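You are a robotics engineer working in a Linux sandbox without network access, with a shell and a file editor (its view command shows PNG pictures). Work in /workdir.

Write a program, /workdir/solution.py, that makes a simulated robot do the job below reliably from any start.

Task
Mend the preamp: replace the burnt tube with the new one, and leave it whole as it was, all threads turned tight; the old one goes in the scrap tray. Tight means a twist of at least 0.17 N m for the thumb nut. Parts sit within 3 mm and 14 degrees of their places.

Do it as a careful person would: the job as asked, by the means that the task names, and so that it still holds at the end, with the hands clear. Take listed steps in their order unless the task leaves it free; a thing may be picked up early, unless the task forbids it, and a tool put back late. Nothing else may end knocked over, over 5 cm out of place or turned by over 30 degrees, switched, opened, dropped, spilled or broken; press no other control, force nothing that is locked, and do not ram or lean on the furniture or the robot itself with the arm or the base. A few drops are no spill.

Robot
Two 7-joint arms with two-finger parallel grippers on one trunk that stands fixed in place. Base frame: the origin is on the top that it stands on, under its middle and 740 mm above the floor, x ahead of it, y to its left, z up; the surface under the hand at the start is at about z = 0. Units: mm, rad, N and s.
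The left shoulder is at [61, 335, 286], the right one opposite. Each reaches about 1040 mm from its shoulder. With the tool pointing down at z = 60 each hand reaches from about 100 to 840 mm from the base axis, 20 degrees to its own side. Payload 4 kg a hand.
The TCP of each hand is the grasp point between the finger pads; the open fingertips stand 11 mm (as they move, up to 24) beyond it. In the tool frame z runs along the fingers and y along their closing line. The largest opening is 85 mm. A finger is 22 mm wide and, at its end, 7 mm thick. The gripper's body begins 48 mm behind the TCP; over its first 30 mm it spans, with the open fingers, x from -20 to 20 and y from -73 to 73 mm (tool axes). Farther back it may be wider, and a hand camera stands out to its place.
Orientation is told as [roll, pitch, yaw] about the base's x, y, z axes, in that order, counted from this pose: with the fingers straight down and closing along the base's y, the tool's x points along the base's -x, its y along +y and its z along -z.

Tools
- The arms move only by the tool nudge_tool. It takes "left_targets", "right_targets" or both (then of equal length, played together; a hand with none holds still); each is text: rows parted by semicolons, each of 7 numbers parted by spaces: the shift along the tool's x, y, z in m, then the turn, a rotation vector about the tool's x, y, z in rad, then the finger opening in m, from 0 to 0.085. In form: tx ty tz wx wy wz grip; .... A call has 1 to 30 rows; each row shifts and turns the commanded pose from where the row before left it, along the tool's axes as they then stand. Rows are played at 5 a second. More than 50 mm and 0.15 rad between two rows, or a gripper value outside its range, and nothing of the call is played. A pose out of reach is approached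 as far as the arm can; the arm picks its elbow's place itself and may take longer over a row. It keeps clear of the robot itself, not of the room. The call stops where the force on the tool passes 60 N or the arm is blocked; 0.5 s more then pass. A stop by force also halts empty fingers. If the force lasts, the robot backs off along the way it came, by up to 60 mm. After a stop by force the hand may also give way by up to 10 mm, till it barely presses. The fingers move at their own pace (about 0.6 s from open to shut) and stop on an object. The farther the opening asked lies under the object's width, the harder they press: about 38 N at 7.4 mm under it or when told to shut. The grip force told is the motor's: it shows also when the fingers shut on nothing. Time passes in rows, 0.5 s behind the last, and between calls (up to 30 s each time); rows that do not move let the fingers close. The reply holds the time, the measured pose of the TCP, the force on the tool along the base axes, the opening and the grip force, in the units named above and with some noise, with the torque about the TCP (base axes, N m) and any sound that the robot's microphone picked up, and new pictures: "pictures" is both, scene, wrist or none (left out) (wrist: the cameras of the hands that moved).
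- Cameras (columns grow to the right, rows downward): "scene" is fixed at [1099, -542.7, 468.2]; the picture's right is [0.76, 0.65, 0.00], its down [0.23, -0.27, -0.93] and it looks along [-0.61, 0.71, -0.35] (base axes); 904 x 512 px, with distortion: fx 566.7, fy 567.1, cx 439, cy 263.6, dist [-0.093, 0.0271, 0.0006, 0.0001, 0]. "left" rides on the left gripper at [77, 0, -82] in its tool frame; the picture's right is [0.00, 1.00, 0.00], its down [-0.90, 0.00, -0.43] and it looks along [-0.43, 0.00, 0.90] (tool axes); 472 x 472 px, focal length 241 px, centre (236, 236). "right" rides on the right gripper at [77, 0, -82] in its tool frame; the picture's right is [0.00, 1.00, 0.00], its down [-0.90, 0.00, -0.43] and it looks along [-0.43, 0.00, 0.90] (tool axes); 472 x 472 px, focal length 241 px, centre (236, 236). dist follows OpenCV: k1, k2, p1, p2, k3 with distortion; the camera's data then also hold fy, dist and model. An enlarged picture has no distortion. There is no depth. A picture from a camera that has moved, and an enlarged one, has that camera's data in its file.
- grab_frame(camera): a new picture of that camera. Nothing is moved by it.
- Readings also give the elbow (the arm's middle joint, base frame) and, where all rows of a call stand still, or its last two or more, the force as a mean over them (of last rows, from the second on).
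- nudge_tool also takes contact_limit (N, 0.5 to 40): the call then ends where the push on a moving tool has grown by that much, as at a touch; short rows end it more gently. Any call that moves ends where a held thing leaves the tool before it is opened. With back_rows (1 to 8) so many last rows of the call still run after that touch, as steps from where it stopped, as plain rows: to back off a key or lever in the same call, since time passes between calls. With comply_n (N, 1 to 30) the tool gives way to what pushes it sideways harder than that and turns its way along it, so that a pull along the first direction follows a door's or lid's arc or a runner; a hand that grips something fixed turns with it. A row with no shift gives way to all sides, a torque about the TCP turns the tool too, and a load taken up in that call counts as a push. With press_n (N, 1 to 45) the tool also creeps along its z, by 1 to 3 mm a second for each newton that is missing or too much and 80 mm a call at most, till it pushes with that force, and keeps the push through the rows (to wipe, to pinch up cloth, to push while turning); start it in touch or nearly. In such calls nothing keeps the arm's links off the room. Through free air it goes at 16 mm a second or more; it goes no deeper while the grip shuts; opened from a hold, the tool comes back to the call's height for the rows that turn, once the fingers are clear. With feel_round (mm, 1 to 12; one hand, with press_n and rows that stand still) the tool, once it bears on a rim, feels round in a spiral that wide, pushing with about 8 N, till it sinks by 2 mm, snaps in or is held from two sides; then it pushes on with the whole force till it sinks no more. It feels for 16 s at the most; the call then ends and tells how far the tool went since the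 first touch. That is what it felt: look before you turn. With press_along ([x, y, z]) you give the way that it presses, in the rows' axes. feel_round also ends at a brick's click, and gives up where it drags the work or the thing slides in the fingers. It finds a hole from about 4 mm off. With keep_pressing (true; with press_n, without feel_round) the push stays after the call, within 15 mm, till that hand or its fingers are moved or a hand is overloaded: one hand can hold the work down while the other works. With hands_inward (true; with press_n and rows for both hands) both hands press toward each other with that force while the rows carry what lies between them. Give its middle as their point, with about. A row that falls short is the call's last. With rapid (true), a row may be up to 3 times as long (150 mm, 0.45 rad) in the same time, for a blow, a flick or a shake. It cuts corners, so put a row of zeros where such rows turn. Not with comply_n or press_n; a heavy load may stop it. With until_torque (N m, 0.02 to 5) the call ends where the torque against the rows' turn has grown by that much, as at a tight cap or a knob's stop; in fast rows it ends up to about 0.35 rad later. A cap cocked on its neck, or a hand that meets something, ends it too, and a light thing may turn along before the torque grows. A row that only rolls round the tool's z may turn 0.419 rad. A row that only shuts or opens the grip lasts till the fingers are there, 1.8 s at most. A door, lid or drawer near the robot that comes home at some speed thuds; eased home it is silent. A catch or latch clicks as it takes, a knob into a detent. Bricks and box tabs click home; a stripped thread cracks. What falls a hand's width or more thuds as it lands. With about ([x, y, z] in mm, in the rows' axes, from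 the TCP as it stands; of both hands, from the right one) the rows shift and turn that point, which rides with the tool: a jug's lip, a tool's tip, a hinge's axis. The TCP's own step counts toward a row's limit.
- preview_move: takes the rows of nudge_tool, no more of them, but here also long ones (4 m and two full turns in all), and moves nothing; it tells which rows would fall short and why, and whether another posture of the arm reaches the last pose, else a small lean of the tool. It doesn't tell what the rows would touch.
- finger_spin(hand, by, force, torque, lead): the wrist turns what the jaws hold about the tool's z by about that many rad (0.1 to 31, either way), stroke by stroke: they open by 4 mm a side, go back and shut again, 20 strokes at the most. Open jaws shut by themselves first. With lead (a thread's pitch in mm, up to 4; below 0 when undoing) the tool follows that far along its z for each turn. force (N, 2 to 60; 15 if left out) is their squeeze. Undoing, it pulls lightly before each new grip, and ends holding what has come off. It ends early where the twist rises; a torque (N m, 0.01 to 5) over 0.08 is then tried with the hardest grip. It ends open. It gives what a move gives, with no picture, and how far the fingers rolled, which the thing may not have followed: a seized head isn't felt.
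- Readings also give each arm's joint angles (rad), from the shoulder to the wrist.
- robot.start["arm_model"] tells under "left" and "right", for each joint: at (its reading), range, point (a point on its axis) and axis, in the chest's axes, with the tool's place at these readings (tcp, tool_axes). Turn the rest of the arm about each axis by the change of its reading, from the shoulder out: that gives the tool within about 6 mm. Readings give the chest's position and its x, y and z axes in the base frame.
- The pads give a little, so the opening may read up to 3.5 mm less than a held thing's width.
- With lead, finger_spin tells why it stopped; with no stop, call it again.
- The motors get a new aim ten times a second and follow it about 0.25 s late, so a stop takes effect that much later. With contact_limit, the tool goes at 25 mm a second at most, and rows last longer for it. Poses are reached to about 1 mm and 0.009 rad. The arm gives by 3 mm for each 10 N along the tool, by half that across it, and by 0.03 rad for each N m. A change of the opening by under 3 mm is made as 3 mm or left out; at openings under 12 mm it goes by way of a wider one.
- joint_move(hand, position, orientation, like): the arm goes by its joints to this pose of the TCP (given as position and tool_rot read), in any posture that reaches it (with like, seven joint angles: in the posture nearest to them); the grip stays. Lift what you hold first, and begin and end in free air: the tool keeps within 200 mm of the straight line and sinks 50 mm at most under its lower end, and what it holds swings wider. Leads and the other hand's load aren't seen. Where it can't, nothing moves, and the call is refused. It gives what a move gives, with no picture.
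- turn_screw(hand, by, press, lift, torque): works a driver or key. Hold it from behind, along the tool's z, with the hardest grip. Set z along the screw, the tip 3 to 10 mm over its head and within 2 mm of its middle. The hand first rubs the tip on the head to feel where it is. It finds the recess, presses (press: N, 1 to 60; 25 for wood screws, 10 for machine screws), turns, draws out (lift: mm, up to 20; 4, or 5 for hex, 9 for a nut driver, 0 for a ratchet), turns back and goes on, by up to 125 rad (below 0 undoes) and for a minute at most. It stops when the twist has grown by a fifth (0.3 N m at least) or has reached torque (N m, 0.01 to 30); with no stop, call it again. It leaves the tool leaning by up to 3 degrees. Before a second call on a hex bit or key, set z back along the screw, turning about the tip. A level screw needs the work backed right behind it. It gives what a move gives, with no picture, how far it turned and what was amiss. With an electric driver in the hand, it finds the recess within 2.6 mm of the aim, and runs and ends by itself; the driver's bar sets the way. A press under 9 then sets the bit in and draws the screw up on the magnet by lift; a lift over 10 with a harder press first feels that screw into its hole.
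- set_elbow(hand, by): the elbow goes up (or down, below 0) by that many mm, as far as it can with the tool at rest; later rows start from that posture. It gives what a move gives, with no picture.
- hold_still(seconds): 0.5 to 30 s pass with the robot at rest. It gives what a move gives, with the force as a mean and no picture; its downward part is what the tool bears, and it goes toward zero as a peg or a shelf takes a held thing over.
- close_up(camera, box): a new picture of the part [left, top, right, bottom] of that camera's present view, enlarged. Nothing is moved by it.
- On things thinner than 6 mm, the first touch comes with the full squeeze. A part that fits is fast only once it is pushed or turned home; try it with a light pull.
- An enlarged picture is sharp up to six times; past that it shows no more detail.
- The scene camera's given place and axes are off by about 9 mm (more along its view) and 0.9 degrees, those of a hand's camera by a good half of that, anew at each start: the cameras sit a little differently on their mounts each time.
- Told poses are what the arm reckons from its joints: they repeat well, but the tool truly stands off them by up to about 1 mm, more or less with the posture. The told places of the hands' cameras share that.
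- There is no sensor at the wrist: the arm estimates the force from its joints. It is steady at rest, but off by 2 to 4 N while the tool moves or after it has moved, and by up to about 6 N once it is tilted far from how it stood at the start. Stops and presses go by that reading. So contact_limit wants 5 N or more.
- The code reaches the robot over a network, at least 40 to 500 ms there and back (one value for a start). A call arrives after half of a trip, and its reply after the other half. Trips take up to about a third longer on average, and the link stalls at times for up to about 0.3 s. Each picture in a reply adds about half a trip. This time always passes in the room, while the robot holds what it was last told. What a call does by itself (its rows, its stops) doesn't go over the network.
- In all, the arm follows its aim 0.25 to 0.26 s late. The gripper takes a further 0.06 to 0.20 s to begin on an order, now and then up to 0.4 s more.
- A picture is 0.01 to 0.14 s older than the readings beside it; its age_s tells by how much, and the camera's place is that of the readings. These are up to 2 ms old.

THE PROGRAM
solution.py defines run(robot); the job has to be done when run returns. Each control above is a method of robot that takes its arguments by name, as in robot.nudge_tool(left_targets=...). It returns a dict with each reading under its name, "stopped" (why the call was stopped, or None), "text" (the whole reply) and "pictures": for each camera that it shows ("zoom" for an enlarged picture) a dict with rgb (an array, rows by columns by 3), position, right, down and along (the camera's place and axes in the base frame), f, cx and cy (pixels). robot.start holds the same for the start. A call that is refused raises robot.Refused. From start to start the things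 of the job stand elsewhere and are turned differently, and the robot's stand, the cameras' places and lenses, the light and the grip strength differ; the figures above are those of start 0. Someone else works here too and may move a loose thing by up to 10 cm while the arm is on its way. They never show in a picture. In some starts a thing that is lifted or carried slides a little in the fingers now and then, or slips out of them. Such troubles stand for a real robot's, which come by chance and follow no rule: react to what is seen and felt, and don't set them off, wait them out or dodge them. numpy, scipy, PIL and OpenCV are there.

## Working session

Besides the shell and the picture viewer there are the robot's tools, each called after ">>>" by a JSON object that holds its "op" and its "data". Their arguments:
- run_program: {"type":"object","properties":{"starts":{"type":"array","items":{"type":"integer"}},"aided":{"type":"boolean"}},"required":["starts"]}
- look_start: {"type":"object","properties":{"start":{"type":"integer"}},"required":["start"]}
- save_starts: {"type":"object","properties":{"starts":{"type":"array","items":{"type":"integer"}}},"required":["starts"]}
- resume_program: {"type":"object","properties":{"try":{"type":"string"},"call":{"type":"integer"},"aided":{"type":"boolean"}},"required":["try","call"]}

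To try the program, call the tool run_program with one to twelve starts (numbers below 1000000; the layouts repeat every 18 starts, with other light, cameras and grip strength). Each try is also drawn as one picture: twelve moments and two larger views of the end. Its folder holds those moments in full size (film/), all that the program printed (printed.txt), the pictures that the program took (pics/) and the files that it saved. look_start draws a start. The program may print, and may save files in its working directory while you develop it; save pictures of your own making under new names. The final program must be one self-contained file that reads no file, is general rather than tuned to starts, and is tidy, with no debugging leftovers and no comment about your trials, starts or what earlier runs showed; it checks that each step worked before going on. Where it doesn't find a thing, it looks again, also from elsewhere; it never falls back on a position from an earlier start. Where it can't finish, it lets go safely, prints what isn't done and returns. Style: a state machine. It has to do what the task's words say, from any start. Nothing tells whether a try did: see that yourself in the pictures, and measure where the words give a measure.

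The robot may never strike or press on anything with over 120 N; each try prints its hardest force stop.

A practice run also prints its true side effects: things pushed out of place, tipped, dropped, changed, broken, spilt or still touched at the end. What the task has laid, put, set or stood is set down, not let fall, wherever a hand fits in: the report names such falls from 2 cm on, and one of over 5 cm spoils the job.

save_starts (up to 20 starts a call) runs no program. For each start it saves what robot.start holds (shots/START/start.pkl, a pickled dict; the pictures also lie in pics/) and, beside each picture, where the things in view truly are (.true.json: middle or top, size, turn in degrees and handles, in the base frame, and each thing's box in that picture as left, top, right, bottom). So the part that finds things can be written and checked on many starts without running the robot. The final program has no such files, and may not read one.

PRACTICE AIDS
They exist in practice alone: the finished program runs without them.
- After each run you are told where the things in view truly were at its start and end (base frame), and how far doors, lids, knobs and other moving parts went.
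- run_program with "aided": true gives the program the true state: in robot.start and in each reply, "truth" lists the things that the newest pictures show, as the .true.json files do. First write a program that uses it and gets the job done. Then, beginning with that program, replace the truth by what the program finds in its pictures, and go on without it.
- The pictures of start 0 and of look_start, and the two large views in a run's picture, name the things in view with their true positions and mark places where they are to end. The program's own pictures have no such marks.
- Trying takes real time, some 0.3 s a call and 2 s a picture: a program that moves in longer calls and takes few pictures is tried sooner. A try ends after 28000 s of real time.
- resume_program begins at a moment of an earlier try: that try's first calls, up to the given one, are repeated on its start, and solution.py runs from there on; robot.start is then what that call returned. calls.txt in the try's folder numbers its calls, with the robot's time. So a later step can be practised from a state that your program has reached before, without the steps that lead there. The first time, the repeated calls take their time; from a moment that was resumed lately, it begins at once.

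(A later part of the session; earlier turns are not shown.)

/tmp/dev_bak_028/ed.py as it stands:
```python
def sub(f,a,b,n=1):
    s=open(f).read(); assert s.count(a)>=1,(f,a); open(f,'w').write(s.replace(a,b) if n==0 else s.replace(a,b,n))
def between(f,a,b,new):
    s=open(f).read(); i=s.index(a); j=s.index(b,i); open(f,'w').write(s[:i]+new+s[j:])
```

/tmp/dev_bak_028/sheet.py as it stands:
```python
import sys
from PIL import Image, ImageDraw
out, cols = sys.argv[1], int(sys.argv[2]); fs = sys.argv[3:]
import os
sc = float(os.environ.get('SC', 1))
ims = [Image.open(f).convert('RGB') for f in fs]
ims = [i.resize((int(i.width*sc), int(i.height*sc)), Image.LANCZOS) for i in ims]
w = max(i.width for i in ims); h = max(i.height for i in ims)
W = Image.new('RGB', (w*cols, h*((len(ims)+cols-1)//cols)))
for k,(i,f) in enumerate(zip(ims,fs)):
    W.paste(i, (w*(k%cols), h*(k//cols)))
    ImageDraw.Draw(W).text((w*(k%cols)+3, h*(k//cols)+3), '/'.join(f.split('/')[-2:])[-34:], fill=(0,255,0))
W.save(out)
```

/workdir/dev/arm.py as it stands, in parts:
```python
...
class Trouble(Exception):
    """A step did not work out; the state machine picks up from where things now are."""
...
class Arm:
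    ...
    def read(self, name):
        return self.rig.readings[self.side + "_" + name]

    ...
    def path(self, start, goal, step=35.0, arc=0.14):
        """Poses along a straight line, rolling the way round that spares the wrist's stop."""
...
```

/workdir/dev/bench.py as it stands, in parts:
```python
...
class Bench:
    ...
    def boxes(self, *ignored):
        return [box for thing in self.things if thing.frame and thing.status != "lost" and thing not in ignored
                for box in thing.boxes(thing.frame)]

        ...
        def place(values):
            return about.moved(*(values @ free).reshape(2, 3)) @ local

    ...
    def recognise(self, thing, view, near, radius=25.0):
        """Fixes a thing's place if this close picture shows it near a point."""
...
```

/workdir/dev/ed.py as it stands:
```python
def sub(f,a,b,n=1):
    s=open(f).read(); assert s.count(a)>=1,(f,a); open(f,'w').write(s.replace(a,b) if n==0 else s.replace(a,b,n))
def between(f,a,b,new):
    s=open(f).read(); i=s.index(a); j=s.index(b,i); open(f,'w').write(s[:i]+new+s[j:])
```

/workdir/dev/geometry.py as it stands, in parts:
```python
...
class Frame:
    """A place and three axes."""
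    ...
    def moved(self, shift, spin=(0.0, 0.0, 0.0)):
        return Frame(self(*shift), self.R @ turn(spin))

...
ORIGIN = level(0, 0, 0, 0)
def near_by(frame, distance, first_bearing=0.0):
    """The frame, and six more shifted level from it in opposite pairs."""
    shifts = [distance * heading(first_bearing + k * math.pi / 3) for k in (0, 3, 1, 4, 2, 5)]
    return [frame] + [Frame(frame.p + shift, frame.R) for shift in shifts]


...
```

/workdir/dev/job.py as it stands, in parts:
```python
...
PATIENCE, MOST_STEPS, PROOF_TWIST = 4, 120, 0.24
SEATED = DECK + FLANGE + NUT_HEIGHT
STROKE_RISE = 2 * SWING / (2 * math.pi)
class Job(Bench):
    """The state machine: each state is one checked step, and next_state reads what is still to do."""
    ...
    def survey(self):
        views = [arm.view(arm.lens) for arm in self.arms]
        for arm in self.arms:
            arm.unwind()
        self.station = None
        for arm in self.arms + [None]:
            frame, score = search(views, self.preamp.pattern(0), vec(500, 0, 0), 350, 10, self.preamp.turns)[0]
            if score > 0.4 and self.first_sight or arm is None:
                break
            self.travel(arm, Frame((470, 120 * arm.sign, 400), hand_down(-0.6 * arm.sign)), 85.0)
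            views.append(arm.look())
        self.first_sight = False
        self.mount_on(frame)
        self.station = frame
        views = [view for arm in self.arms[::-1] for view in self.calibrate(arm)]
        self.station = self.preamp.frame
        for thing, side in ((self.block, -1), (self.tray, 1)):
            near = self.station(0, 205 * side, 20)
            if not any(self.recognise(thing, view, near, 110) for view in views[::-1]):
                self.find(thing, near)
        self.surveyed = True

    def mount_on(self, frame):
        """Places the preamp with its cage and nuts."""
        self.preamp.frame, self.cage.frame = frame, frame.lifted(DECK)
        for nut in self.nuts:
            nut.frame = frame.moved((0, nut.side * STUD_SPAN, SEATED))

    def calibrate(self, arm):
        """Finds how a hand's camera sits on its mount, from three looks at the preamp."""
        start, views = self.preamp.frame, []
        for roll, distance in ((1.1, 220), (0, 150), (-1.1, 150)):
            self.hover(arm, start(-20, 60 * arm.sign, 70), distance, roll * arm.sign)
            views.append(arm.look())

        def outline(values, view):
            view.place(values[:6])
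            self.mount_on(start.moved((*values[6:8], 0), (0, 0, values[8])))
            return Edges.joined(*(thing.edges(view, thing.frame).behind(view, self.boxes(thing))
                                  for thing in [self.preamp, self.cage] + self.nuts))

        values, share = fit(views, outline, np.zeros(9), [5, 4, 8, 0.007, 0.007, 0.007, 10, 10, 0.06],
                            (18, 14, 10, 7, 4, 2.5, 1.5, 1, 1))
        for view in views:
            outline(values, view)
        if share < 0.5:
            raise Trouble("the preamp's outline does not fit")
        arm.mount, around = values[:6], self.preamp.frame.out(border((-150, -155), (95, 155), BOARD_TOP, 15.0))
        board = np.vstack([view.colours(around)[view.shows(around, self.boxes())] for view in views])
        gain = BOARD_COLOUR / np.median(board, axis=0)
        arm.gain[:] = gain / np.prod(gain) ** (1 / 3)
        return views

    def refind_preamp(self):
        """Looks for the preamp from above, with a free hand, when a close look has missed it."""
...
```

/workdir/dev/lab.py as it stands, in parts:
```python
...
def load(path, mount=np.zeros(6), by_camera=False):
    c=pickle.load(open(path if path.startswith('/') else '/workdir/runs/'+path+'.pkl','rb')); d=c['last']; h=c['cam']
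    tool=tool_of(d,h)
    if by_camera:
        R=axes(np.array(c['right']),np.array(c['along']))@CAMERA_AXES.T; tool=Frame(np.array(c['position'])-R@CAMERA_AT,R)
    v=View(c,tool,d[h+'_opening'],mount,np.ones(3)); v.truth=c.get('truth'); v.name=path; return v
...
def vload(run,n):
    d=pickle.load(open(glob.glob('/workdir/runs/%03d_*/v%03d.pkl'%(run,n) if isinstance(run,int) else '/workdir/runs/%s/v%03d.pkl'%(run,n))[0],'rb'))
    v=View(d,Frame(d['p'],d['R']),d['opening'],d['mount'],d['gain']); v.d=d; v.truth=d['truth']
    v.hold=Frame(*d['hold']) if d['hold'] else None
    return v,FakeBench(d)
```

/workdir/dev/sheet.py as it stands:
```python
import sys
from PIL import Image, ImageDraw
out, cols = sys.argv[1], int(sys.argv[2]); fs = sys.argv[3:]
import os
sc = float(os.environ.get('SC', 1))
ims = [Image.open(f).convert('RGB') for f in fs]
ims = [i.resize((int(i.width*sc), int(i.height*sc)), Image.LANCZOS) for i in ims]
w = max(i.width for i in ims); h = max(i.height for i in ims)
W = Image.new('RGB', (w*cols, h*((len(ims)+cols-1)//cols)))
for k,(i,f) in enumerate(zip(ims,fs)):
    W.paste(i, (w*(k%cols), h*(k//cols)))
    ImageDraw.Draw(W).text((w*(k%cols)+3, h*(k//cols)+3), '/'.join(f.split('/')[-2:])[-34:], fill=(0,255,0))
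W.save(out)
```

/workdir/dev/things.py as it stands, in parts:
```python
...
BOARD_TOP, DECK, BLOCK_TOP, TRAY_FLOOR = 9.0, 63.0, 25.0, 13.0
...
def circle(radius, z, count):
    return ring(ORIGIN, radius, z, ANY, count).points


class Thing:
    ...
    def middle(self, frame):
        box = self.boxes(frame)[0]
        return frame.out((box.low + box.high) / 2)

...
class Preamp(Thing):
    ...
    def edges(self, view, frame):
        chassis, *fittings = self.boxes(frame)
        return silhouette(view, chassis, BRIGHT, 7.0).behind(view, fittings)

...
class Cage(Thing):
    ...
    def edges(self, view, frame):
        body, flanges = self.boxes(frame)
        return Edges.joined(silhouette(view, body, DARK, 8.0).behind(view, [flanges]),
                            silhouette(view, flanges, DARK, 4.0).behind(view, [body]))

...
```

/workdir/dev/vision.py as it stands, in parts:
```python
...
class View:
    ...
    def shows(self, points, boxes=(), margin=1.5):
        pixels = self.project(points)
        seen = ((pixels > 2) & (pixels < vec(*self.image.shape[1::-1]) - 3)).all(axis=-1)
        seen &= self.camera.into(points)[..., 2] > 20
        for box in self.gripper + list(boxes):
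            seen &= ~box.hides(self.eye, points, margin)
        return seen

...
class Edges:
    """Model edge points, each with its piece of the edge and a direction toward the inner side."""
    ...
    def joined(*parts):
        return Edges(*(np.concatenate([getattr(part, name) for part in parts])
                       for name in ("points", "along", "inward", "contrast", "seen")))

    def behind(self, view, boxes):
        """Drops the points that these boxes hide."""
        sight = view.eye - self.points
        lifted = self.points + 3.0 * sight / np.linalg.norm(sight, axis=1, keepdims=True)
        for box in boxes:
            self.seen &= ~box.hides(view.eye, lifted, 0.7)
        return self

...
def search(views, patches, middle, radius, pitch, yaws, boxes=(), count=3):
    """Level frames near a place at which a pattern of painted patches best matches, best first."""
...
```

```bash
cd /workdir/dev && grep -H calibrate ../runs/0{29,30}_*/log.txt | cut -c9-150; SC=1 python3 sheet.py /tmp/a.png 3 ../runs/030_start41/f00[12]_cal*.jpg ../runs/030_start41/f010*.jpg ../runs/030_start15/f001_cal*.jpg ../runs/030_start47/f001_cal*.jpg
```

```text
029_start1/log.txt:   fit001 v003 calibrate 0.98 [ -0.42  -0.9   -3.08   0.48  -0.32   0.03  -4.48 -10.18   0.34]
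029_start1/log.txt:   fit002 v006 calibrate 0.99 [ 2.33 -3.49  2.53  0.04 -0.05  0.03  0.07 -0.62 -0.63]
029_start10/log.txt:   fit001 v003 calibrate 0.99 [-1.4   0.9   4.92 -0.36 -0.06 -0.06  0.94 -7.14 -2.95]
029_start10/log.txt:   fit002 v006 calibrate 0.92 [ 1.76 -0.15 -2.58  0.09 -0.23  0.01 -0.25 -0.13  0.43]
029_start11/log.txt:   fit001 v003 calibrate 0.94 [-5.61  6.16  5.22  0.19 -0.19 -0.11  9.   -0.29 -2.92]
029_start11/log.txt:   fit002 v006 calibrate 0.96 [-2.61 -3.68  6.62  0.11  0.28  0.06  0.14 -0.01  0.64]
029_start13/log.txt:   fit001 v003 calibrate 0.96 [  1.09  -3.66  -0.74   0.15  -0.01   0.02  -5.25 -10.13  -0.27]
029_start13/log.txt:   fit002 v006 calibrate 0.98 [-1.38 -4.44  4.1  -0.17 -0.06  0.07  0.14 -0.04  0.46]
029_start16/log.txt:   fit001 v003 calibrate 0.98 [-3.21  4.42  5.26 -0.23 -0.15 -0.05 -4.45  0.57  0.49]
029_start16/log.txt:   fit002 v006 calibrate 0.91 [-0.96 -0.47  3.23 -0.39 -0.25 -0.01 -0.24  0.3  -0.45]
029_start2/log.txt:   fit001 v003 calibrate 0.96 [  6.21   2.07  -2.58   0.52   0.48  -0.05  -5.13 -10.77  -0.01]
029_start2/log.txt:   fit002 v006 calibrate 0.98 [ 2.6  -1.04  1.22  0.21 -0.26  0.01  0.16  0.97  0.37]
029_start3/log.txt:   fit001 v003 calibrate 0.98 [-2.81  1.08 10.22 -0.14 -0.18 -0.02 -5.51 -1.07 -0.07]
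029_start3/log.txt:   fit002 v006 calibrate 0.92 [ 2.96 -1.65  2.38 -0.07 -0.46  0.02  0.91  1.23  0.21]
029_start9/log.txt:   fit001 v003 calibrate 0.95 [ 0.66 -2.13  1.14  0.45  0.08  0.01 -5.03  1.17 -0.27]
029_start9/log.txt:   fit002 v006 calibrate 0.96 [-3.5  -0.79  3.23  0.44 -0.15  0.02  0.19 -0.99  0.44]
030_start14/log.txt:   fit001 v003 calibrate 0.97 [ 2.    3.52  4.02  0.31 -0.17 -0.06 -5.26  0.01 -0.2 ]
030_start14/log.txt:   fit002 v006 calibrate 0.87 [ 0.72  2.22 -3.79 -0.18 -0.47 -0.04  0.75 -1.12  0.12]
030_start15/log.txt:   fit001 v003 calibrate 0.34 [-3.12 -2.21 -1.19  0.2  -0.67  0.04  3.13  0.97  0.95]
030_start15/log.txt:   fit002 v008 calibrate 0.96 [-12.27   7.86   9.66  -0.17   0.11  -0.12 -14.65  -0.11   0.55]
030_start15/log.txt:   fit003 v011 calibrate 0.98 [-5.91 -0.12  9.62 -0.04  0.02 -0.01  0.1  -0.3  -0.34]
030_start17/log.txt:   fit001 v003 calibrate 0.91 [ 0.23  1.36  1.99 -0.21 -0.1   0.02  2.06 -7.04  3.11]
030_start17/log.txt:   fit002 v006 calibrate 0.95 [-4.9   1.17  7.47  0.39 -0.46 -0.01 -0.46 -0.36 -0.38]
030_start29/log.txt:   fit001 v003 calibrate 0.92 [ 5.88  2.63 -3.59 -0.28 -0.21 -0.07  0.82 -5.83 -2.71]
030_start29/log.txt:   fit002 v006 calibrate 0.95 [-2.46  1.14  2.59  0.01  0.46 -0.02  0.09 -1.1  -0.31]
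030_start36/log.txt:   fit001 v003 calibrate 0.98 [-2.39  3.26  0.97  0.12 -0.3  -0.05 -4.21 -9.36  0.4 ]
030_start36/log.txt:   fit002 v006 calibrate 0.95 [-1.59 -2.72  6.51 -0.22 -0.24  0.01 -0.9  -1.44 -0.72]
030_start40/log.txt:   fit001 v003 calibrate 0.94 [-5.45 -3.38  6.19  0.26 -0.11  0.03 -5.04  0.64 -0.15]
030_start40/log.txt:   fit002 v006 calibrate 0.97 [-5.61 -1.25  8.28  0.21 -0.15  0.02 -0.11 -1.12  0.24]
030_start41/log.txt:   fit001 v003 calibrate 0.57 [-3.32 -4.18 -1.32  0.05  0.33  0.03 12.62 -5.48 -3.12]
030_start41/log.txt:   fit002 v006 calibrate 0.81 [-0.68 -3.01 10.13  0.1  -0.19  0.05 -4.9  -9.41  0.77]
030_start42/log.txt:   fit001 v003 calibrate 0.89 [ 2.36 -1.01 -0.95  0.07 -0.25  0.03 -4.53 -9.12  0.39]
030_start42/log.txt:   fit002 v006 calibrate 0.95 [-0.09 -1.04  4.62 -0.18 -0.32  0.02 -0.71 -1.18 -0.31]
030_start43/log.txt:   fit001 v003 calibrate 0.91 [-2.9   6.03 -3.18 -0.16 -0.4  -0.07  5.36  0.24  0.07]
030_start43/log.txt:   fit002 v006 calibrate 0.98 [-6.65 -5.31  9.97  0.39 -0.36  0.07 -1.09  0.72 -0.01]
030_start44/log.txt:   fit001 v003 calibrate 0.98 [-6.61 -8.16  3.63 -0.15  0.47  0.1  -5.2   0.59 -0.34]
030_start44/log.txt:   fit002 v006 calibrate 0.98 [ 0.23  3.27  8.98 -0.15 -0.7  -0.05  0.23 -0.49  0.14]
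030_start47/log.txt:   fit001 v003 calibrate 0.40 [  1.26   3.09 -10.29  -0.06  -0.41  -0.08  -6.91  -4.    -2.03]
030_start47/log.txt:   fit002 v008 calibrate 0.97 [-3.34 -6.47  2.55 -0.41 -0.02  0.07  1.43  6.99 -3.  ]
030_start47/log.txt:   fit003 v011 calibrate 0.93 [-2.55 -3.35 12.79  0.04  0.04  0.06  0.29  0.22 -0.07]
030_start48/log.txt:   fit001 v003 calibrate 0.96 [  9.55   0.23  -5.5    0.26  -0.2   -0.02  -5.03 -10.27  -0.15]
030_start48/log.txt:   fit002 v006 calibrate 0.98 [ 3.15  0.58  4.15 -0.2   0.39 -0.02 -0.04 -0.48  0.11]
```

View /tmp/a.png

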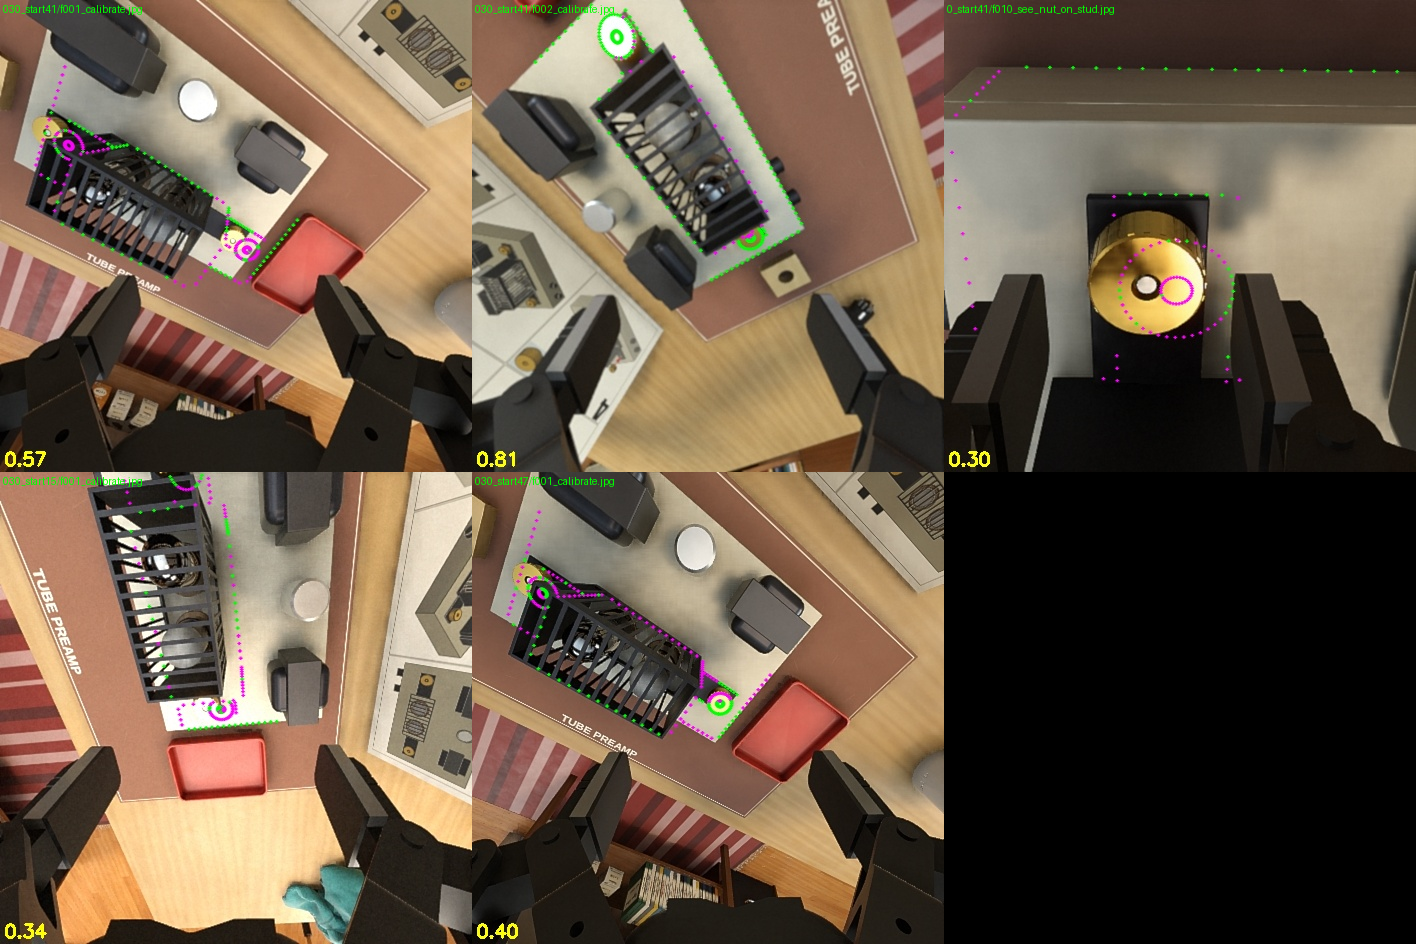

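```bash
cd /workdir/dev && python3 - <<'E'
from ed import *
between('job.py','        def outline(values, view):\n            view.place(values[:6])','        arm.mount, around','''        def outline(values, view):
            view.place(values[:6])
            self.mount_on(start.moved((*values[6:8], 0), (0, 0, values[8])))
            return Edges.joined(*(thing.edges(view, thing.frame).behind(view, self.boxes(thing))
                                  for thing in [self.preamp, self.cage] + self.nuts))

        values, share = np.zeros(9), 0.0
        for guess in near_by(ORIGIN, 14.0) + near_by(ORIGIN, 26.0, 0.5)[1:]:
            found = (np.r_[np.zeros(6), guess.p], 0.0)
            for reaches in ((18, 14, 10, 7, 4, 2.5), (10, 7, 4, 2.5, 1.5, 1, 1)):
                found = fit(views, outline, found[0] * ([1] * 3 + [0] * 3 + [1] * 3), MOUNT_SPREAD + (10, 10, 0.06), reaches)
            values, share = max((values, share), found, key=lambda entry: entry[1])
            if share > 0.88:
                break
        for view in views:
            outline(values, view)
        if share < 0.75:
            raise Trouble("the preamp's outline does not fit")
''')
sub('job.py','SEATED = DECK','MOUNT_SPREAD = (5, 5, 7, 0.007, 0.007, 0.007)\nSEATED = DECK')
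E
cat > t14.py <<'E'
exec(open('lab.py').read())
rng=np.random.default_rng(int(sys.argv[1]))
class J(Job):
    def __init__(s,d): 
        class R: pass
        r=R(); r.start=pickle.load(open('/workdir/shots/0/start.pkl','rb')); Job.__init__(s,r)
    def hover(s,*a): pass
runs=sorted(glob.glob('/workdir/runs/029_*')+glob.glob('/workdir/runs/030_*'))[int(sys.argv[1])%2::2]
nf=[0]; _f=fit
def fit(*a,**k): nf[0]+=1; return _f(*a,**k)
for run in runs:
    name=os.path.basename(run)
    for first in (1,4):
        if name in('030_start15','030_start47') and first==4: first=9
        vs=[vload(name,n)[0] for n in range(first,first+3)]
        late=vload(name,14)[1].preamp.frame
        out=[]
        for trial in range(3):
            j=J(None); arm=j.arms[0]; it=iter(vs); arm.look=lambda: next(it)
            g=Frame(*vs[0].d['things']['preamp'][:2]) if trial==0 else late.moved((*rng.normal(0,11,2),0),(0,0,rng.normal(0,0.05)))
            j.mount_on(g); nf[0]=0; t=time.time()
            try: j.calibrate(arm); ok=''
            except Trouble: ok='FAIL'
            out.append('%s n%d e%.1f %s'%(ok,nf[0]//2,np.linalg.norm(j.preamp.frame.p-late.p),np.round(arm.mount[:3],1)))
        print(name,first,' | '.join(out),'%.1fs'%(time.time()-t),flush=True)
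E
(OMP_NUM_THREADS=1 python3 t14.py 0 > /tmp/c0.txt 2>&1 &  OMP_NUM_THREADS=1 python3 t14.py 1 > /tmp/c1.txt 2>&1; wait); cat /tmp/c0.txt /tmp/c1.txt
```

```text
029_start1 1  n1 e1.2 [-0.4 -0.9 -3.1] |  n1 e1.2 [-0.4 -0.9 -3.1] |  n1 e1.2 [-0.4 -0.9 -3.1] 1.6s
029_start1 4  n1 e1.7 [ 2.3 -3.6  2.5] |  n5 e1.7 [ 2.3 -3.6  2.5] |  n1 e1.7 [ 2.3 -3.6  2.5] 1.6s
029_start11 1  n1 e1.4 [-5.7  6.3  5.2] | FAIL n13 e12.8 [0. 0. 0.] |  n1 e1.4 [-5.7  6.3  5.2] 1.6s
029_start11 4  n1 e1.4 [-2.6 -3.8  6.6] |  n5 e1.4 [-2.6 -3.8  6.6] |  n1 e1.4 [-2.6 -3.8  6.6] 1.7s
029_start16 1  n1 e1.1 [-3.3  4.6  5.2] |  n1 e1.1 [-3.3  4.6  5.2] |  n1 e1.1 [-3.3  4.6  5.2] 1.5s
029_start16 4  n1 e0.9 [-1.  -0.5  3.2] |  n1 e0.9 [-1.  -0.5  3.2] |  n1 e0.9 [-1.  -0.5  3.2] 1.7s
029_start3 1  n1 e2.1 [-2.8  1.1 10.2] |  n1 e2.1 [-2.8  1.1 10.2] |  n4 e2.1 [-2.8  1.  10.2] 6.6s
029_start3 4  n1 e0.9 [ 3.  -1.7  2.4] |  n1 e0.9 [ 3.  -1.7  2.4] |  n5 e0.9 [ 3.  -1.7  2.4] 8.2s
030_start14 1  n1 e1.4 [2.  3.6 4. ] |  n3 e1.4 [2.  3.6 4. ] |  n1 e1.4 [2.  3.6 4. ] 1.7s
030_start14 4  n13 e0.0 [ 0.7  2.3 -3.8] |  n13 e0.0 [ 0.7  2.3 -3.8] |  n13 e0.1 [ 0.7  2.3 -3.8] 20.5s
030_start17 1  n1 e1.7 [0.2 1.4 2. ] |  n1 e1.7 [0.2 1.4 2. ] |  n1 e1.7 [0.2 1.4 2. ] 1.5s
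030_start17 4  n1 e2.1 [-5.   1.2  7.5] |  n5 e2.1 [-5.   1.2  7.5] |  n2 e2.1 [-5.   1.2  7.5] 3.4s
030_start36 1  n1 e0.6 [-2.4  3.4  1. ] |  n1 e0.6 [-2.4  3.4  1. ] |  n1 e0.6 [-2.4  3.4  1. ] 1.7s
030_start36 4  n1 e1.3 [-1.6 -2.8  6.5] |  n5 e1.3 [-1.6 -2.8  6.5] |  n1 e1.3 [-1.6 -2.8  6.5] 1.5s
030_start41 1  n7 e1.0 [-4.1  4.  -1.5] |  n2 e1.0 [-4.1  4.  -1.5] |  n1 e1.0 [-4.1  4.  -1.5] 1.5s
030_start41 4  n13 e1.3 [-0.7 -3.1 10.1] |  n13 e1.3 [-0.7 -3.1 10.1] |  n13 e1.3 [-0.7 -3.1 10.1] 20.0s
030_start43 1  n1 e0.5 [-3.   6.3 -3.2] |  n1 e0.5 [-3.   6.3 -3.2] |  n2 e0.5 [-3.   6.3 -3.2] 3.2s
030_start43 4  n1 e0.8 [-6.7 -5.5 10. ] |  n1 e0.8 [-6.7 -5.5 10. ] |  n2 e0.8 [-6.7 -5.5 10. ] 3.3s
030_start47 1  n5 e0.3 [-3.2 -7.   2.7] |  n2 e0.3 [-3.2 -7.   2.7] |  n1 e0.3 [-3.2 -7.   2.7] 1.7s
030_start47 9  n1 e0.1 [-2.6 -3.5 12.8] |  n1 e0.1 [-2.6 -3.5 12.8] |  n1 e0.1 [-2.6 -3.5 12.8] 1.7s
029_start10 1  n1 e0.7 [-1.4  1.   4.9] |  n1 e0.7 [-1.4  1.   4.9] |  n2 e0.7 [-1.4  1.   4.9] 3.0s
029_start10 4  n1 e0.8 [ 1.8 -0.2 -2.6] |  n1 e0.8 [ 1.8 -0.2 -2.6] |  n1 e0.8 [ 1.8 -0.2 -2.6] 1.5s
029_start13 1  n1 e1.2 [ 1.1 -3.7 -0.7] |  n1 e1.2 [ 1.1 -3.7 -0.7] |  n1 e1.2 [ 1.1 -3.7 -0.7] 1.6s
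029_start13 4  n1 e1.2 [-1.4 -4.6  4.1] |  n1 e1.2 [-1.4 -4.6  4.1] |  n5 e1.2 [-1.4 -4.6  4.1] 8.1s
029_start2 1  n1 e1.0 [ 6.3  2.1 -2.6] |  n8 e1.0 [ 6.3  2.2 -2.6] |  n1 e1.0 [ 6.3  2.1 -2.6] 1.7s
029_start2 4  n1 e0.0 [ 2.6 -1.1  1.2] |  n3 e0.0 [ 2.6 -1.1  1.2] |  n3 e0.0 [ 2.6 -1.1  1.2] 4.9s
029_start9 1  n1 e2.4 [ 0.6 -2.2  1.1] |  n4 e2.4 [ 0.6 -2.2  1.1] |  n1 e2.4 [ 0.6 -2.2  1.1] 1.5s
029_start9 4  n1 e2.5 [-3.5 -0.8  3.2] |  n1 e2.4 [-3.5 -0.8  3.2] |  n1 e2.5 [-3.5 -0.8  3.2] 1.6s
030_start15 1  n2 e0.8 [-11.6   8.3   9.5] |  n1 e0.8 [-11.6   8.3   9.5] |  n2 e0.8 [-11.6   8.3   9.5] 3.2s
030_start15 9  n1 e0.0 [-5.9 -0.1  9.6] |  n3 e0.0 [-5.9 -0.1  9.6] |  n4 e0.0 [-5.9 -0.1  9.6] 6.1s
030_start29 1  n1 e1.0 [ 6.   2.8 -3.6] |  n1 e1.0 [ 6.   2.8 -3.6] |  n1 e1.0 [ 5.9  2.8 -3.5] 1.6s
030_start29 4  n1 e2.1 [-2.5  1.2  2.6] |  n1 e2.1 [-2.5  1.2  2.6] |  n5 e2.1 [-2.5  1.2  2.6] 7.7s
030_start40 1  n1 e0.4 [-5.5 -3.5  6.2] |  n1 e0.4 [-5.5 -3.5  6.2] |  n1 e0.4 [-5.5 -3.5  6.2] 1.9s
030_start40 4  n1 e1.5 [-5.7 -1.3  8.3] |  n1 e1.5 [-5.7 -1.3  8.3] |  n4 e1.5 [-5.7 -1.3  8.3] 6.8s
030_start42 1  n1 e1.0 [ 2.4 -1.1 -0.9] |  n1 e1.0 [ 2.4 -1.1 -0.9] |  n1 e1.0 [ 2.4 -1.1 -0.9] 1.8s
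030_start42 4  n1 e1.9 [-0.1 -1.1  4.6] |  n1 e1.9 [-0.1 -1.1  4.6] |  n1 e1.9 [-0.1 -1.1  4.6] 1.8s
030_start44 1  n1 e2.5 [-6.7 -8.4  3.6] |  n1 e2.5 [-6.7 -8.4  3.6] |  n1 e2.5 [-6.7 -8.4  3.6] 1.7s
030_start44 4  n1 e2.3 [0.2 3.4 9. ] |  n1 e2.3 [0.2 3.4 9. ] |  n4 e2.2 [0.2 3.4 9. ] 6.1s
030_start48 1  n1 e0.9 [ 9.7  0.3 -5.5] |  n3 e0.9 [ 9.7  0.3 -5.5] |  n1 e0.9 [ 9.7  0.3 -5.5] 1.5s
030_start48 4  n1 e1.3 [3.2 0.6 4.2] |  n1 e1.3 [3.2 0.6 4.2] |  n1 e1.3 [3.2 0.7 4.1] 1.5s
```

```bash
cd /workdir/dev && python3 - <<'E'
from ed import *
between('job.py','        values, share = np.zeros(9), 0.0','        arm.mount, around','''        fits = []
        for guess in near_by(ORIGIN, 14.0) + near_by(ORIGIN, 26.0, 0.5)[1:]:
            fits.append(fit(views, outline, np.r_[np.zeros(6), guess.p], (5, 5, 8, 0.007, 0.007, 0.007, 12, 12, 0.07),
                            (18, 14, 10, 10, 7, 7, 4, 4, 2.5, 1.5, 1, 1)))
            if fits[-1][1] > 0.85:
                break
        values, share = max(fits, key=lambda entry: entry[1])
        for view in views:
            outline(values, view)
        if share < 0.68:
            raise Trouble("the preamp's outline does not fit")
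''')
sub('job.py','MOUNT_SPREAD = (5, 5, 7, 0.007, 0.007, 0.007)\n','')
sub('t14.py','nf[0]//2','nf[0]')
E
(OMP_NUM_THREADS=1 python3 t14.py 0 > /tmp/c0.txt 2>&1 &  OMP_NUM_THREADS=1 python3 t14.py 1 > /tmp/c1.txt 2>&1; wait); cat /tmp/c0.txt /tmp/c1.txt | grep -E "FAIL|n1[0-9]|e[3-9]\.|e[0-9][0-9]|Err"; wc -l /tmp/c?.txt
SC=1 python3 sheet.py /tmp/a.png 3 ../runs/030_start40/f03[23]_*.jpg ../runs/030_start48/f03[45]_*.jpg ../runs/030_start14/f008*.jpg ../runs/030_start14/f038*.jpg; grep -A8 "scrap_old_tube left$" ../runs/030_start4[08]/log.txt | cut -c9-170
```

```text
029_start11 1  n1 e1.4 [-5.6  6.2  5.2] |  n13 e1.4 [-5.1  3.2  3.8] |  n1 e1.4 [-5.6  6.3  5.2] 1.3s
030_start41 4  n13 e1.3 [-0.7 -3.1 10.1] |  n13 e1.3 [-0.7 -3.1 10.1] |  n13 e1.3 [-0.7 -3.1 10.1] 21.0s
  20 /tmp/c0.txt
  20 /tmp/c1.txt
  40 total
030_start40/log.txt:c142 t439 scrap_old_tube left
030_start40/log.txt-   fit032 v026 scrap_old_tube:scrap_tray 0.24 [0.   1.17 0.01]
030_start40/log.txt-   fit033 v028 recognise:scrap_tray 1.00 [0.  0.3 0. ] [0. 0. 0.] 
030_start40/log.txt-   fit034 v029 see_load:burnt_tube 0.90 [ 2.2 -0.5 -2.2] [0.4 0.6 0.1] 
030_start40/log.txt-   c159 left [574.3 174.8  41.6] [-0.5 -1.7  2.7] 27.2  stopped in row 19 (left hand): touch
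030_start40/log.txt-   fit035 v031 recognise:burnt_tube 0.88 [-2.7 -0.9  5.2] [ 0.9 -4.6  0. ] 
030_start40/log.txt-c166 t487 take_new_tube
030_start40/log.txt-   fit036 v032 take_new_tube:new_tube 0.93 [0.  0.8 0. ] [ 0.1 -1.3  0. ] 
030_start40/log.txt-   fit037 v032 take_new_tube:new_tube 0.93 [ 0.1   0.02 -0.03  0.05 -0.24]

030_start48/log.txt:c133 t463 scrap_old_tube left
030_start48/log.txt-   fit032 v026 scrap_old_tube:scrap_tray 0.83 [2.99 2.71 0.01]
030_start48/log.txt-   fit033 v027 see_load:burnt_tube 0.93 [ 3.1  0.  -2.6] [0.  0.2 0.1] SLID
030_start48/log.txt-   c139 left [527.1 274.5  41. ] [-2.9 -2.7  2.4] 27.2  stopped in row 19 (left hand): touch
030_start48/log.txt-   fit034 v029 recognise:burnt_tube 0.25 [-0.4  1.7  5.9] [-2.2 -0.4 -0. ] 
030_start48/log.txt-   fit035 v030 recognise:burnt_tube 0.87 [-1.   2.   8.3] [ 0.5 -2.1  0. ] 
030_start48/log.txt-c147 t488 take_new_tube
030_start48/log.txt-   fit036 v031 take_new_tube:new_tube 0.85 [ 0.1 -0.9 -0.1] [-0.3 -0.4  0. ] 
030_start48/log.txt-   fit037 v031 take_new_tube:new_tube 0.88 [ 0.06 -0.07 -0.05 -0.25 -0.23]
```

View /tmp/a.png

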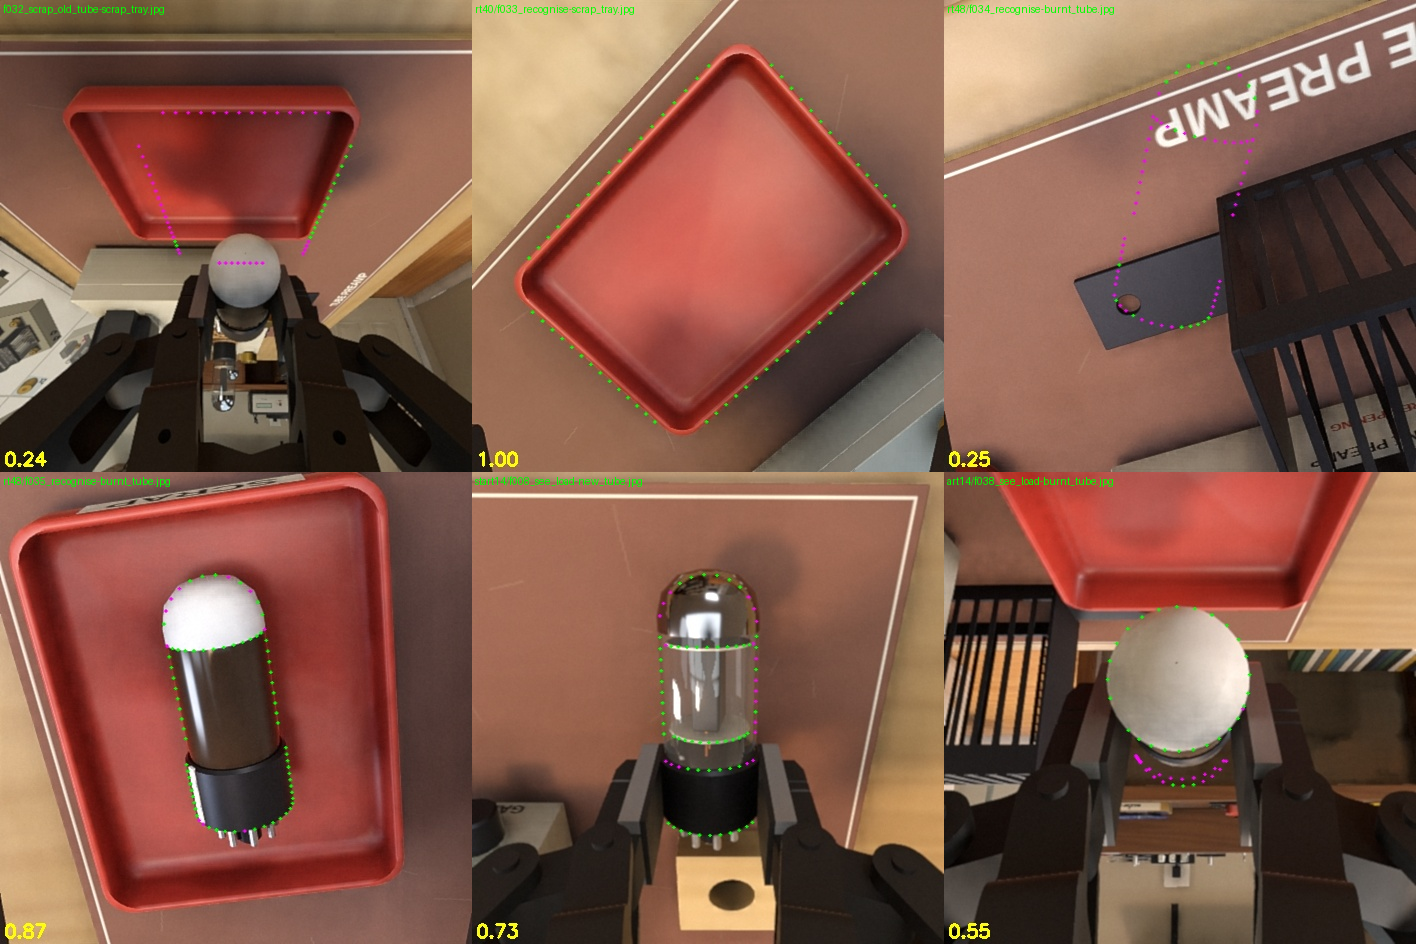

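```bash
cd /workdir/dev && python3 - <<'E'
from ed import *
between('job.py','        fits = []\n        for guess in near_by(ORIGIN, 14.0)','        for view in views:\n            outline(values, view)','''        values, share = np.zeros(9), 0.0
        for shift in near_by(ORIGIN, 14.0) + near_by(ORIGIN, 26.0, 0.5) + near_by(ORIGIN, 7.0):
            found = fit(views, outline, np.r_[np.zeros(6), values[6:] + shift.p],
                        (5, 5, 8, 0.007, 0.007, 0.007, 12, 12, 0.07), (18, 14, 10, 10, 7, 7, 4, 4, 2.5, 1.5, 1, 1))
            values, share = max((values, share), found, key=lambda entry: entry[1])
            if share > 0.85:
                break
''')
E
(OMP_NUM_THREADS=1 python3 t14.py 0 > /tmp/c0.txt 2>&1 &  OMP_NUM_THREADS=1 python3 t14.py 1 > /tmp/c1.txt 2>&1; wait); cat /tmp/c0.txt /tmp/c1.txt | grep -E "FAIL|n[12][0-9]|n[6-9]|e[3-9]\.|e[0-9][0-9]|Err"; wc -l /tmp/c?.txt; grep -H "scrap_tray" ../runs/0{29,30}_*/log.txt | cut -c9-120;  SC=1 python3 sheet.py /tmp/a.png 3 ../runs/030_start40/f00[34]_*.jpg ../runs/030_start47/f005*.jpg
```

```text
030_start36 4  n1 e1.2 [-1.6 -2.7  6.5] |  n7 e1.2 [-1.6 -2.7  6.5] |  n1 e1.2 [-1.6 -2.7  6.5] 1.4s
030_start41 4  n21 e1.3 [-0.7 -3.1 10.1] |  n21 e1.3 [-0.7 -3.1 10.1] |  n21 e1.3 [-0.7 -3.1 10.1] 27.7s
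030_start48 1  n1 e0.9 [ 9.5  0.2 -5.5] |  n11 e0.9 [ 9.5  0.3 -5.5] |  n1 e0.9 [ 9.6  0.2 -5.5] 1.6s
  20 /tmp/c0.txt
  20 /tmp/c1.txt
  40 total
029_start1/log.txt:   fit004 v004 recognise:scrap_tray 1.00 [-4.5 -2.2  0. ] [ 0.   0.  -0.4] 
029_start1/log.txt:   fit032 v026 scrap_old_tube:scrap_tray 0.55 [-3.98  3.35  0.21]
029_start1/log.txt:   fit033 v028 recognise:scrap_tray 1.00 [ 0.8 -0.3  0. ] [0.  0.  0.2] 
029_start10/log.txt:   fit004 v004 recognise:scrap_tray 1.00 [1.5 3.3 0. ] [0.  0.  0.4] 
029_start10/log.txt:   fit032 v026 scrap_old_tube:scrap_tray 0.79 [ 5.23  2.53 -0.57]
029_start11/log.txt:   fit004 v004 recognise:scrap_tray 0.74 [4.7 0.7 0. ] [0.  0.  0.7] 
029_start11/log.txt:   fit036 v028 scrap_old_tube:scrap_tray 0.92 [ 5.12  2.59 -0.37]
029_start13/log.txt:   fit004 v004 recognise:scrap_tray 0.92 [-5.  -1.6  0. ] [0.  0.  0.3] 
029_start13/log.txt:   fit032 v026 scrap_old_tube:scrap_tray 0.83 [ 3.47  2.39 -0.57]
029_start16/log.txt:   fit004 v004 recognise:scrap_tray 1.00 [-2.6 -4.4  0. ] [0.  0.  2.9] 
029_start16/log.txt:   fit032 v026 scrap_old_tube:scrap_tray 0.70 [0.23 1.3  0.51]
029_start2/log.txt:   fit004 v004 recognise:scrap_tray 1.00 [-4.7 -1.4  0. ] [0.  0.  0.3] 
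029_start2/log.txt:   fit036 v036 scrap_old_tube:scrap_tray 0.88 [-0.17  1.57 -0.71]
029_start3/log.txt:   fit004 v004 recognise:scrap_tray 0.87 [-5.1 -3.   0. ] [0.  0.  0.1] 
029_start3/log.txt:   fit032 v026 scrap_old_tube:scrap_tray 0.60 [-2.3   1.79  0.34]
029_start3/log.txt:   fit033 v028 recognise:scrap_tray 1.00 [ 0.5 -0.   0. ] [ 0.  0. -0.] 
029_start9/log.txt:   fit004 v004 recognise:scrap_tray 0.74 [-5.2 -2.7  0. ] [0.  0.  0.2] 
029_start9/log.txt:   fit034 v027 scrap_old_tube:scrap_tray 0.86 [ 0.82  4.04 -0.6 ]
030_start14/log.txt:   fit004 v004 recognise:scrap_tray 0.92 [-4.1  1.5  0. ] [ 0.   0.  -0.4] 
030_start14/log.txt:   fit036 v030 scrap_old_tube:scrap_tray 0.56 [-4.13  2.96  0.4 ]
030_start14/log.txt:   fit037 v032 recognise:scrap_tray 1.00 [ 1.  -0.9  0. ] [ 0.   0.  -0.3] 
030_start15/log.txt:   fit005 v009 recognise:scrap_tray 1.00 [-4.7 -1.9  0. ] [0.  0.  0.1] 
030_start15/log.txt:   fit033 v031 scrap_old_tube:scrap_tray 0.85 [1.98 2.13 0.56]
030_start17/log.txt:   fit004 v004 recognise:scrap_tray 0.65 [ 4.4 -0.7  0. ] [ 0.   0.  -0.5] 
030_start17/log.txt:   fit032 v026 scrap_old_tube:scrap_tray 0.97 [2.6  4.33 0.57]
030_start29/log.txt:   fit004 v004 recognise:scrap_tray 0.79 [3.9 0.2 0. ] [ 0.   0.  -0.2] 
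030_start29/log.txt:   fit032 v026 scrap_old_tube:scrap_tray 0.89 [3.73 2.76 0.25]
030_start36/log.txt:   fit004 v004 recognise:scrap_tray 1.00 [-5.1 -2.2  0. ] [ 0.   0.  -0.3] 
030_start36/log.txt:   fit034 v029 scrap_old_tube:scrap_tray 0.72 [-3.06  0.98  0.35]
030_start40/log.txt:   fit004 v004 recognise:scrap_tray 0.56 [-1.3  4.6  0. ] [ 0.   0.  -0.1] 
030_start40/log.txt:   fit032 v026 scrap_old_tube:scrap_tray 0.24 [0.   1.17 0.01]
030_start40/log.txt:   fit033 v028 recognise:scrap_tray 1.00 [0.  0.3 0. ] [0. 0. 0.] 
030_start41/log.txt:   fit004 v004 recognise:scrap_tray 0.69 [0.5 2.  0. ] [0.  0.  0.3] 
030_start42/log.txt:   fit004 v004 recognise:scrap_tray 1.00 [-4.7 -1.6  0. ] [ 0.   0.  -0.2] 
030_start42/log.txt:   fit032 v028 scrap_old_tube:scrap_tray 0.64 [-2.26  0.84  0.48]
030_start42/log.txt:   fit033 v030 recognise:scrap_tray 1.00 [ 1.  -0.6  0. ] [0.  0.  0.4] 
030_start43/log.txt:   fit004 v004 recognise:scrap_tray 0.98 [ 5.4 -1.6  0. ] [0.  0.  0.3] 
030_start43/log.txt:   fit032 v026 scrap_old_tube:scrap_tray 0.85 [ 3.01  0.96 -0.21]
030_start44/log.txt:   fit004 v004 recognise:scrap_tray 1.00 [ 5.1 -2.   0. ] [ 0.   0.  -0.2] 
030_start44/log.txt:   fit034 v027 scrap_old_tube:scrap_tray 0.84 [ 2.23  1.66 -0.07]
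030_start47/log.txt:   fit005 v009 recognise:scrap_tray 0.67 [0.7 2.3 0. ] [0.  0.  0.2] 
030_start47/log.txt:   fit033 v031 scrap_old_tube:scrap_tray 0.96 [ 3.36  3.52 -0.09]
030_start48/log.txt:   fit004 v004 recognise:scrap_tray 1.00 [-4.5 -2.4  0. ] [ 0.   0.  -0.2] 
030_start48/log.txt:   fit032 v026 scrap_old_tube:scrap_tray 0.83 [2.99 2.71 0.01]
```

View /tmp/a.png

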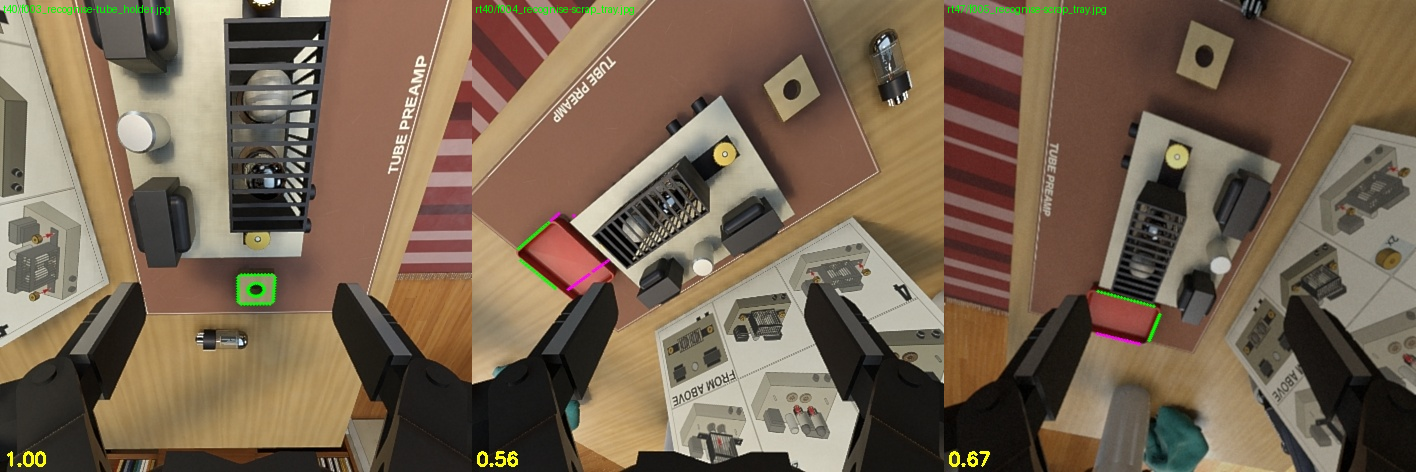

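```bash
cd /workdir/dev && python3 - <<'E'
from ed import *
sub('job.py','''            if not any(self.recognise(thing, view, near, 110) for view in views[::-1]):
''','''            around = near + circle(0.7 * thing.size, 0.0, 12)
            views.sort(key=lambda view: np.linalg.norm(view.eye - near) - 900 * view.shows(around, self.boxes()).mean())
            if not any(self.recognise(thing, view, near, 110) for view in views):
''')
E
cat > t15.py <<'E'
exec(open('lab.py').read())
import re
T={14:(504,-214),15:(554,-276),17:(686,-161),29:(643,-178),36:(584,-240),40:(507,-346),41:(731,-154),42:(634,-122),43:(562,-293),44:(442,-199),48:(454,-102),47:(643,-178)}
for s,p in T.items():
    L=open('/workdir/runs/030_start%d/log.txt'%s).read()
    n=int(re.search(r'v(\d+) take_lying_tube',L).group(1)); v,b=vload('030_start%d'%s,n)
    print(s,p,b.new.middle(b.new.frame), [ (m.group(1),m.group(2)) for m in re.finditer(r'(take_nut|take_cage):\S+ (\S+ \[.*?\])',L)])
E
python3 t15.py; ls ../runs/030_start14/ | grep -v -E "^(f|v|s)[0-9]"; ls ../runs/030_start14/pics | head -5
```

```text
14 (504, -214) [ 501.9  -207.92   22.86] [('take_cage', '0.97 [-0.91 -0.15 -0.63]'), ('take_cage', '0.93 [-0.08  0.05  0.14]'), ('take_nut', '1.00 [ 0.1 -0.1  0. ]'), ('take_nut', '0.99 [ 0.3 -1.2  0. ]')]
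15 (554, -276) [ 553.39 -270.4    19.83] [('take_cage', '1.00 [-1.15 -0.15  0.51]'), ('take_cage', '1.00 [-0.11  0.37  0.17]'), ('take_nut', '1.00 [-2.7  1.8  0. ]'), ('take_nut', '0.98 [-0.3  0.1  0. ]')]
17 (686, -161) [ 680.45 -166.08   13.72] [('take_cage', '0.91 [1.23 1.8  0.67]'), ('take_cage', '0.90 [-0.18 -0.41  0.01]'), ('take_nut', '1.00 [-0.4 -0.4  0. ]'), ('take_nut', '0.94 [-1.  -0.1  0. ]')]
29 (643, -178) [ 647.6  -182.7    12.43] [('take_cage', '0.93 [-0.38  3.    0.35]'), ('take_cage', '0.89 [-0.1  -0.06  0.09]'), ('take_nut', '1.00 [-0.6 -0.1  0. ]'), ('take_nut', '0.92 [-0.5  0.4 -0. ]')]
36 (584, -240) [ 588.85 -240.96   22.38] [('take_cage', '1.00 [-0.53  0.4   0.02]'), ('take_cage', '1.00 [0.58 0.02 0.29]'), ('take_nut', '0.57 [ 0.1 -4.8 -0. ]'), ('take_nut', '0.99 [-0.2 -0.2  0. ]')]
40 (507, -346) [ 513.16 -346.98   14.41] [('take_cage', '0.97 [ 0.03  0.35 -0.02]'), ('take_cage', '0.98 [ 0.54 -0.1   0.06]'), ('take_nut', '1.00 [-0.3 -0.3 -0. ]'), ('take_nut', '0.97 [ 0.1 -0.9 -0. ]')]
41 (731, -154) [ 729.96 -161.29   14.2 ] []
42 (634, -122) [ 640.84 -122.39   22.46] [('take_cage', '0.95 [-0.47  0.04  0.21]'), ('take_cage', '0.96 [-0.01  0.21  0.19]'), ('take_nut', '1.00 [-0.4 -0.5 -0. ]'), ('take_nut', '0.98 [ 0.1 -0.2  0. ]')]
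43 (562, -293) [ 568.   -291.34   13.67] [('take_cage', '0.95 [-0.57 -0.15  0.54]'), ('take_cage', '0.96 [-0.04  0.34  0.14]'), ('take_nut', '1.00 [-0.7 -0.   0. ]'), ('take_nut', '0.90 [-0.6 -0.7  0. ]')]
44 (442, -199) [ 436.2  -192.93   18.92] [('take_cage', '1.00 [ 0.12  0.02 -0.05]'), ('take_cage', '0.98 [-0.13  0.04 -0.06]'), ('take_nut', '1.00 [-0.1  0.1  0. ]'), ('take_nut', '1.00 [ 0.2 -1.2  0. ]')]
48 (454, -102) [ 447.71 -107.06   20.55] [('take_cage', '1.00 [ 0.13 -0.22 -0.12]'), ('take_cage', '1.00 [-0.02 -0.21 -0.19]'), ('take_nut', '1.00 [-0.6 -0.1  0. ]'), ('take_nut', '0.90 [-0.3 -0.5  0. ]')]
47 (643, -178) [ 647.26 -182.97   12.7 ] [('take_cage', '0.93 [ 0.29 -0.02  0.15]'), ('take_cage', '0.96 [-0.48  0.11  0.03]'), ('take_nut', '1.00 [-0.7 -0.5  0. ]'), ('take_nut', '0.95 [-0.1 -0.4  0. ]')]
calls.txt
film
film.png
log.txt
pics
printed.txt
solution.py
trace.txt
000_left.json
000_left.png
000_right.json
000_right.png
000_scene.json
```

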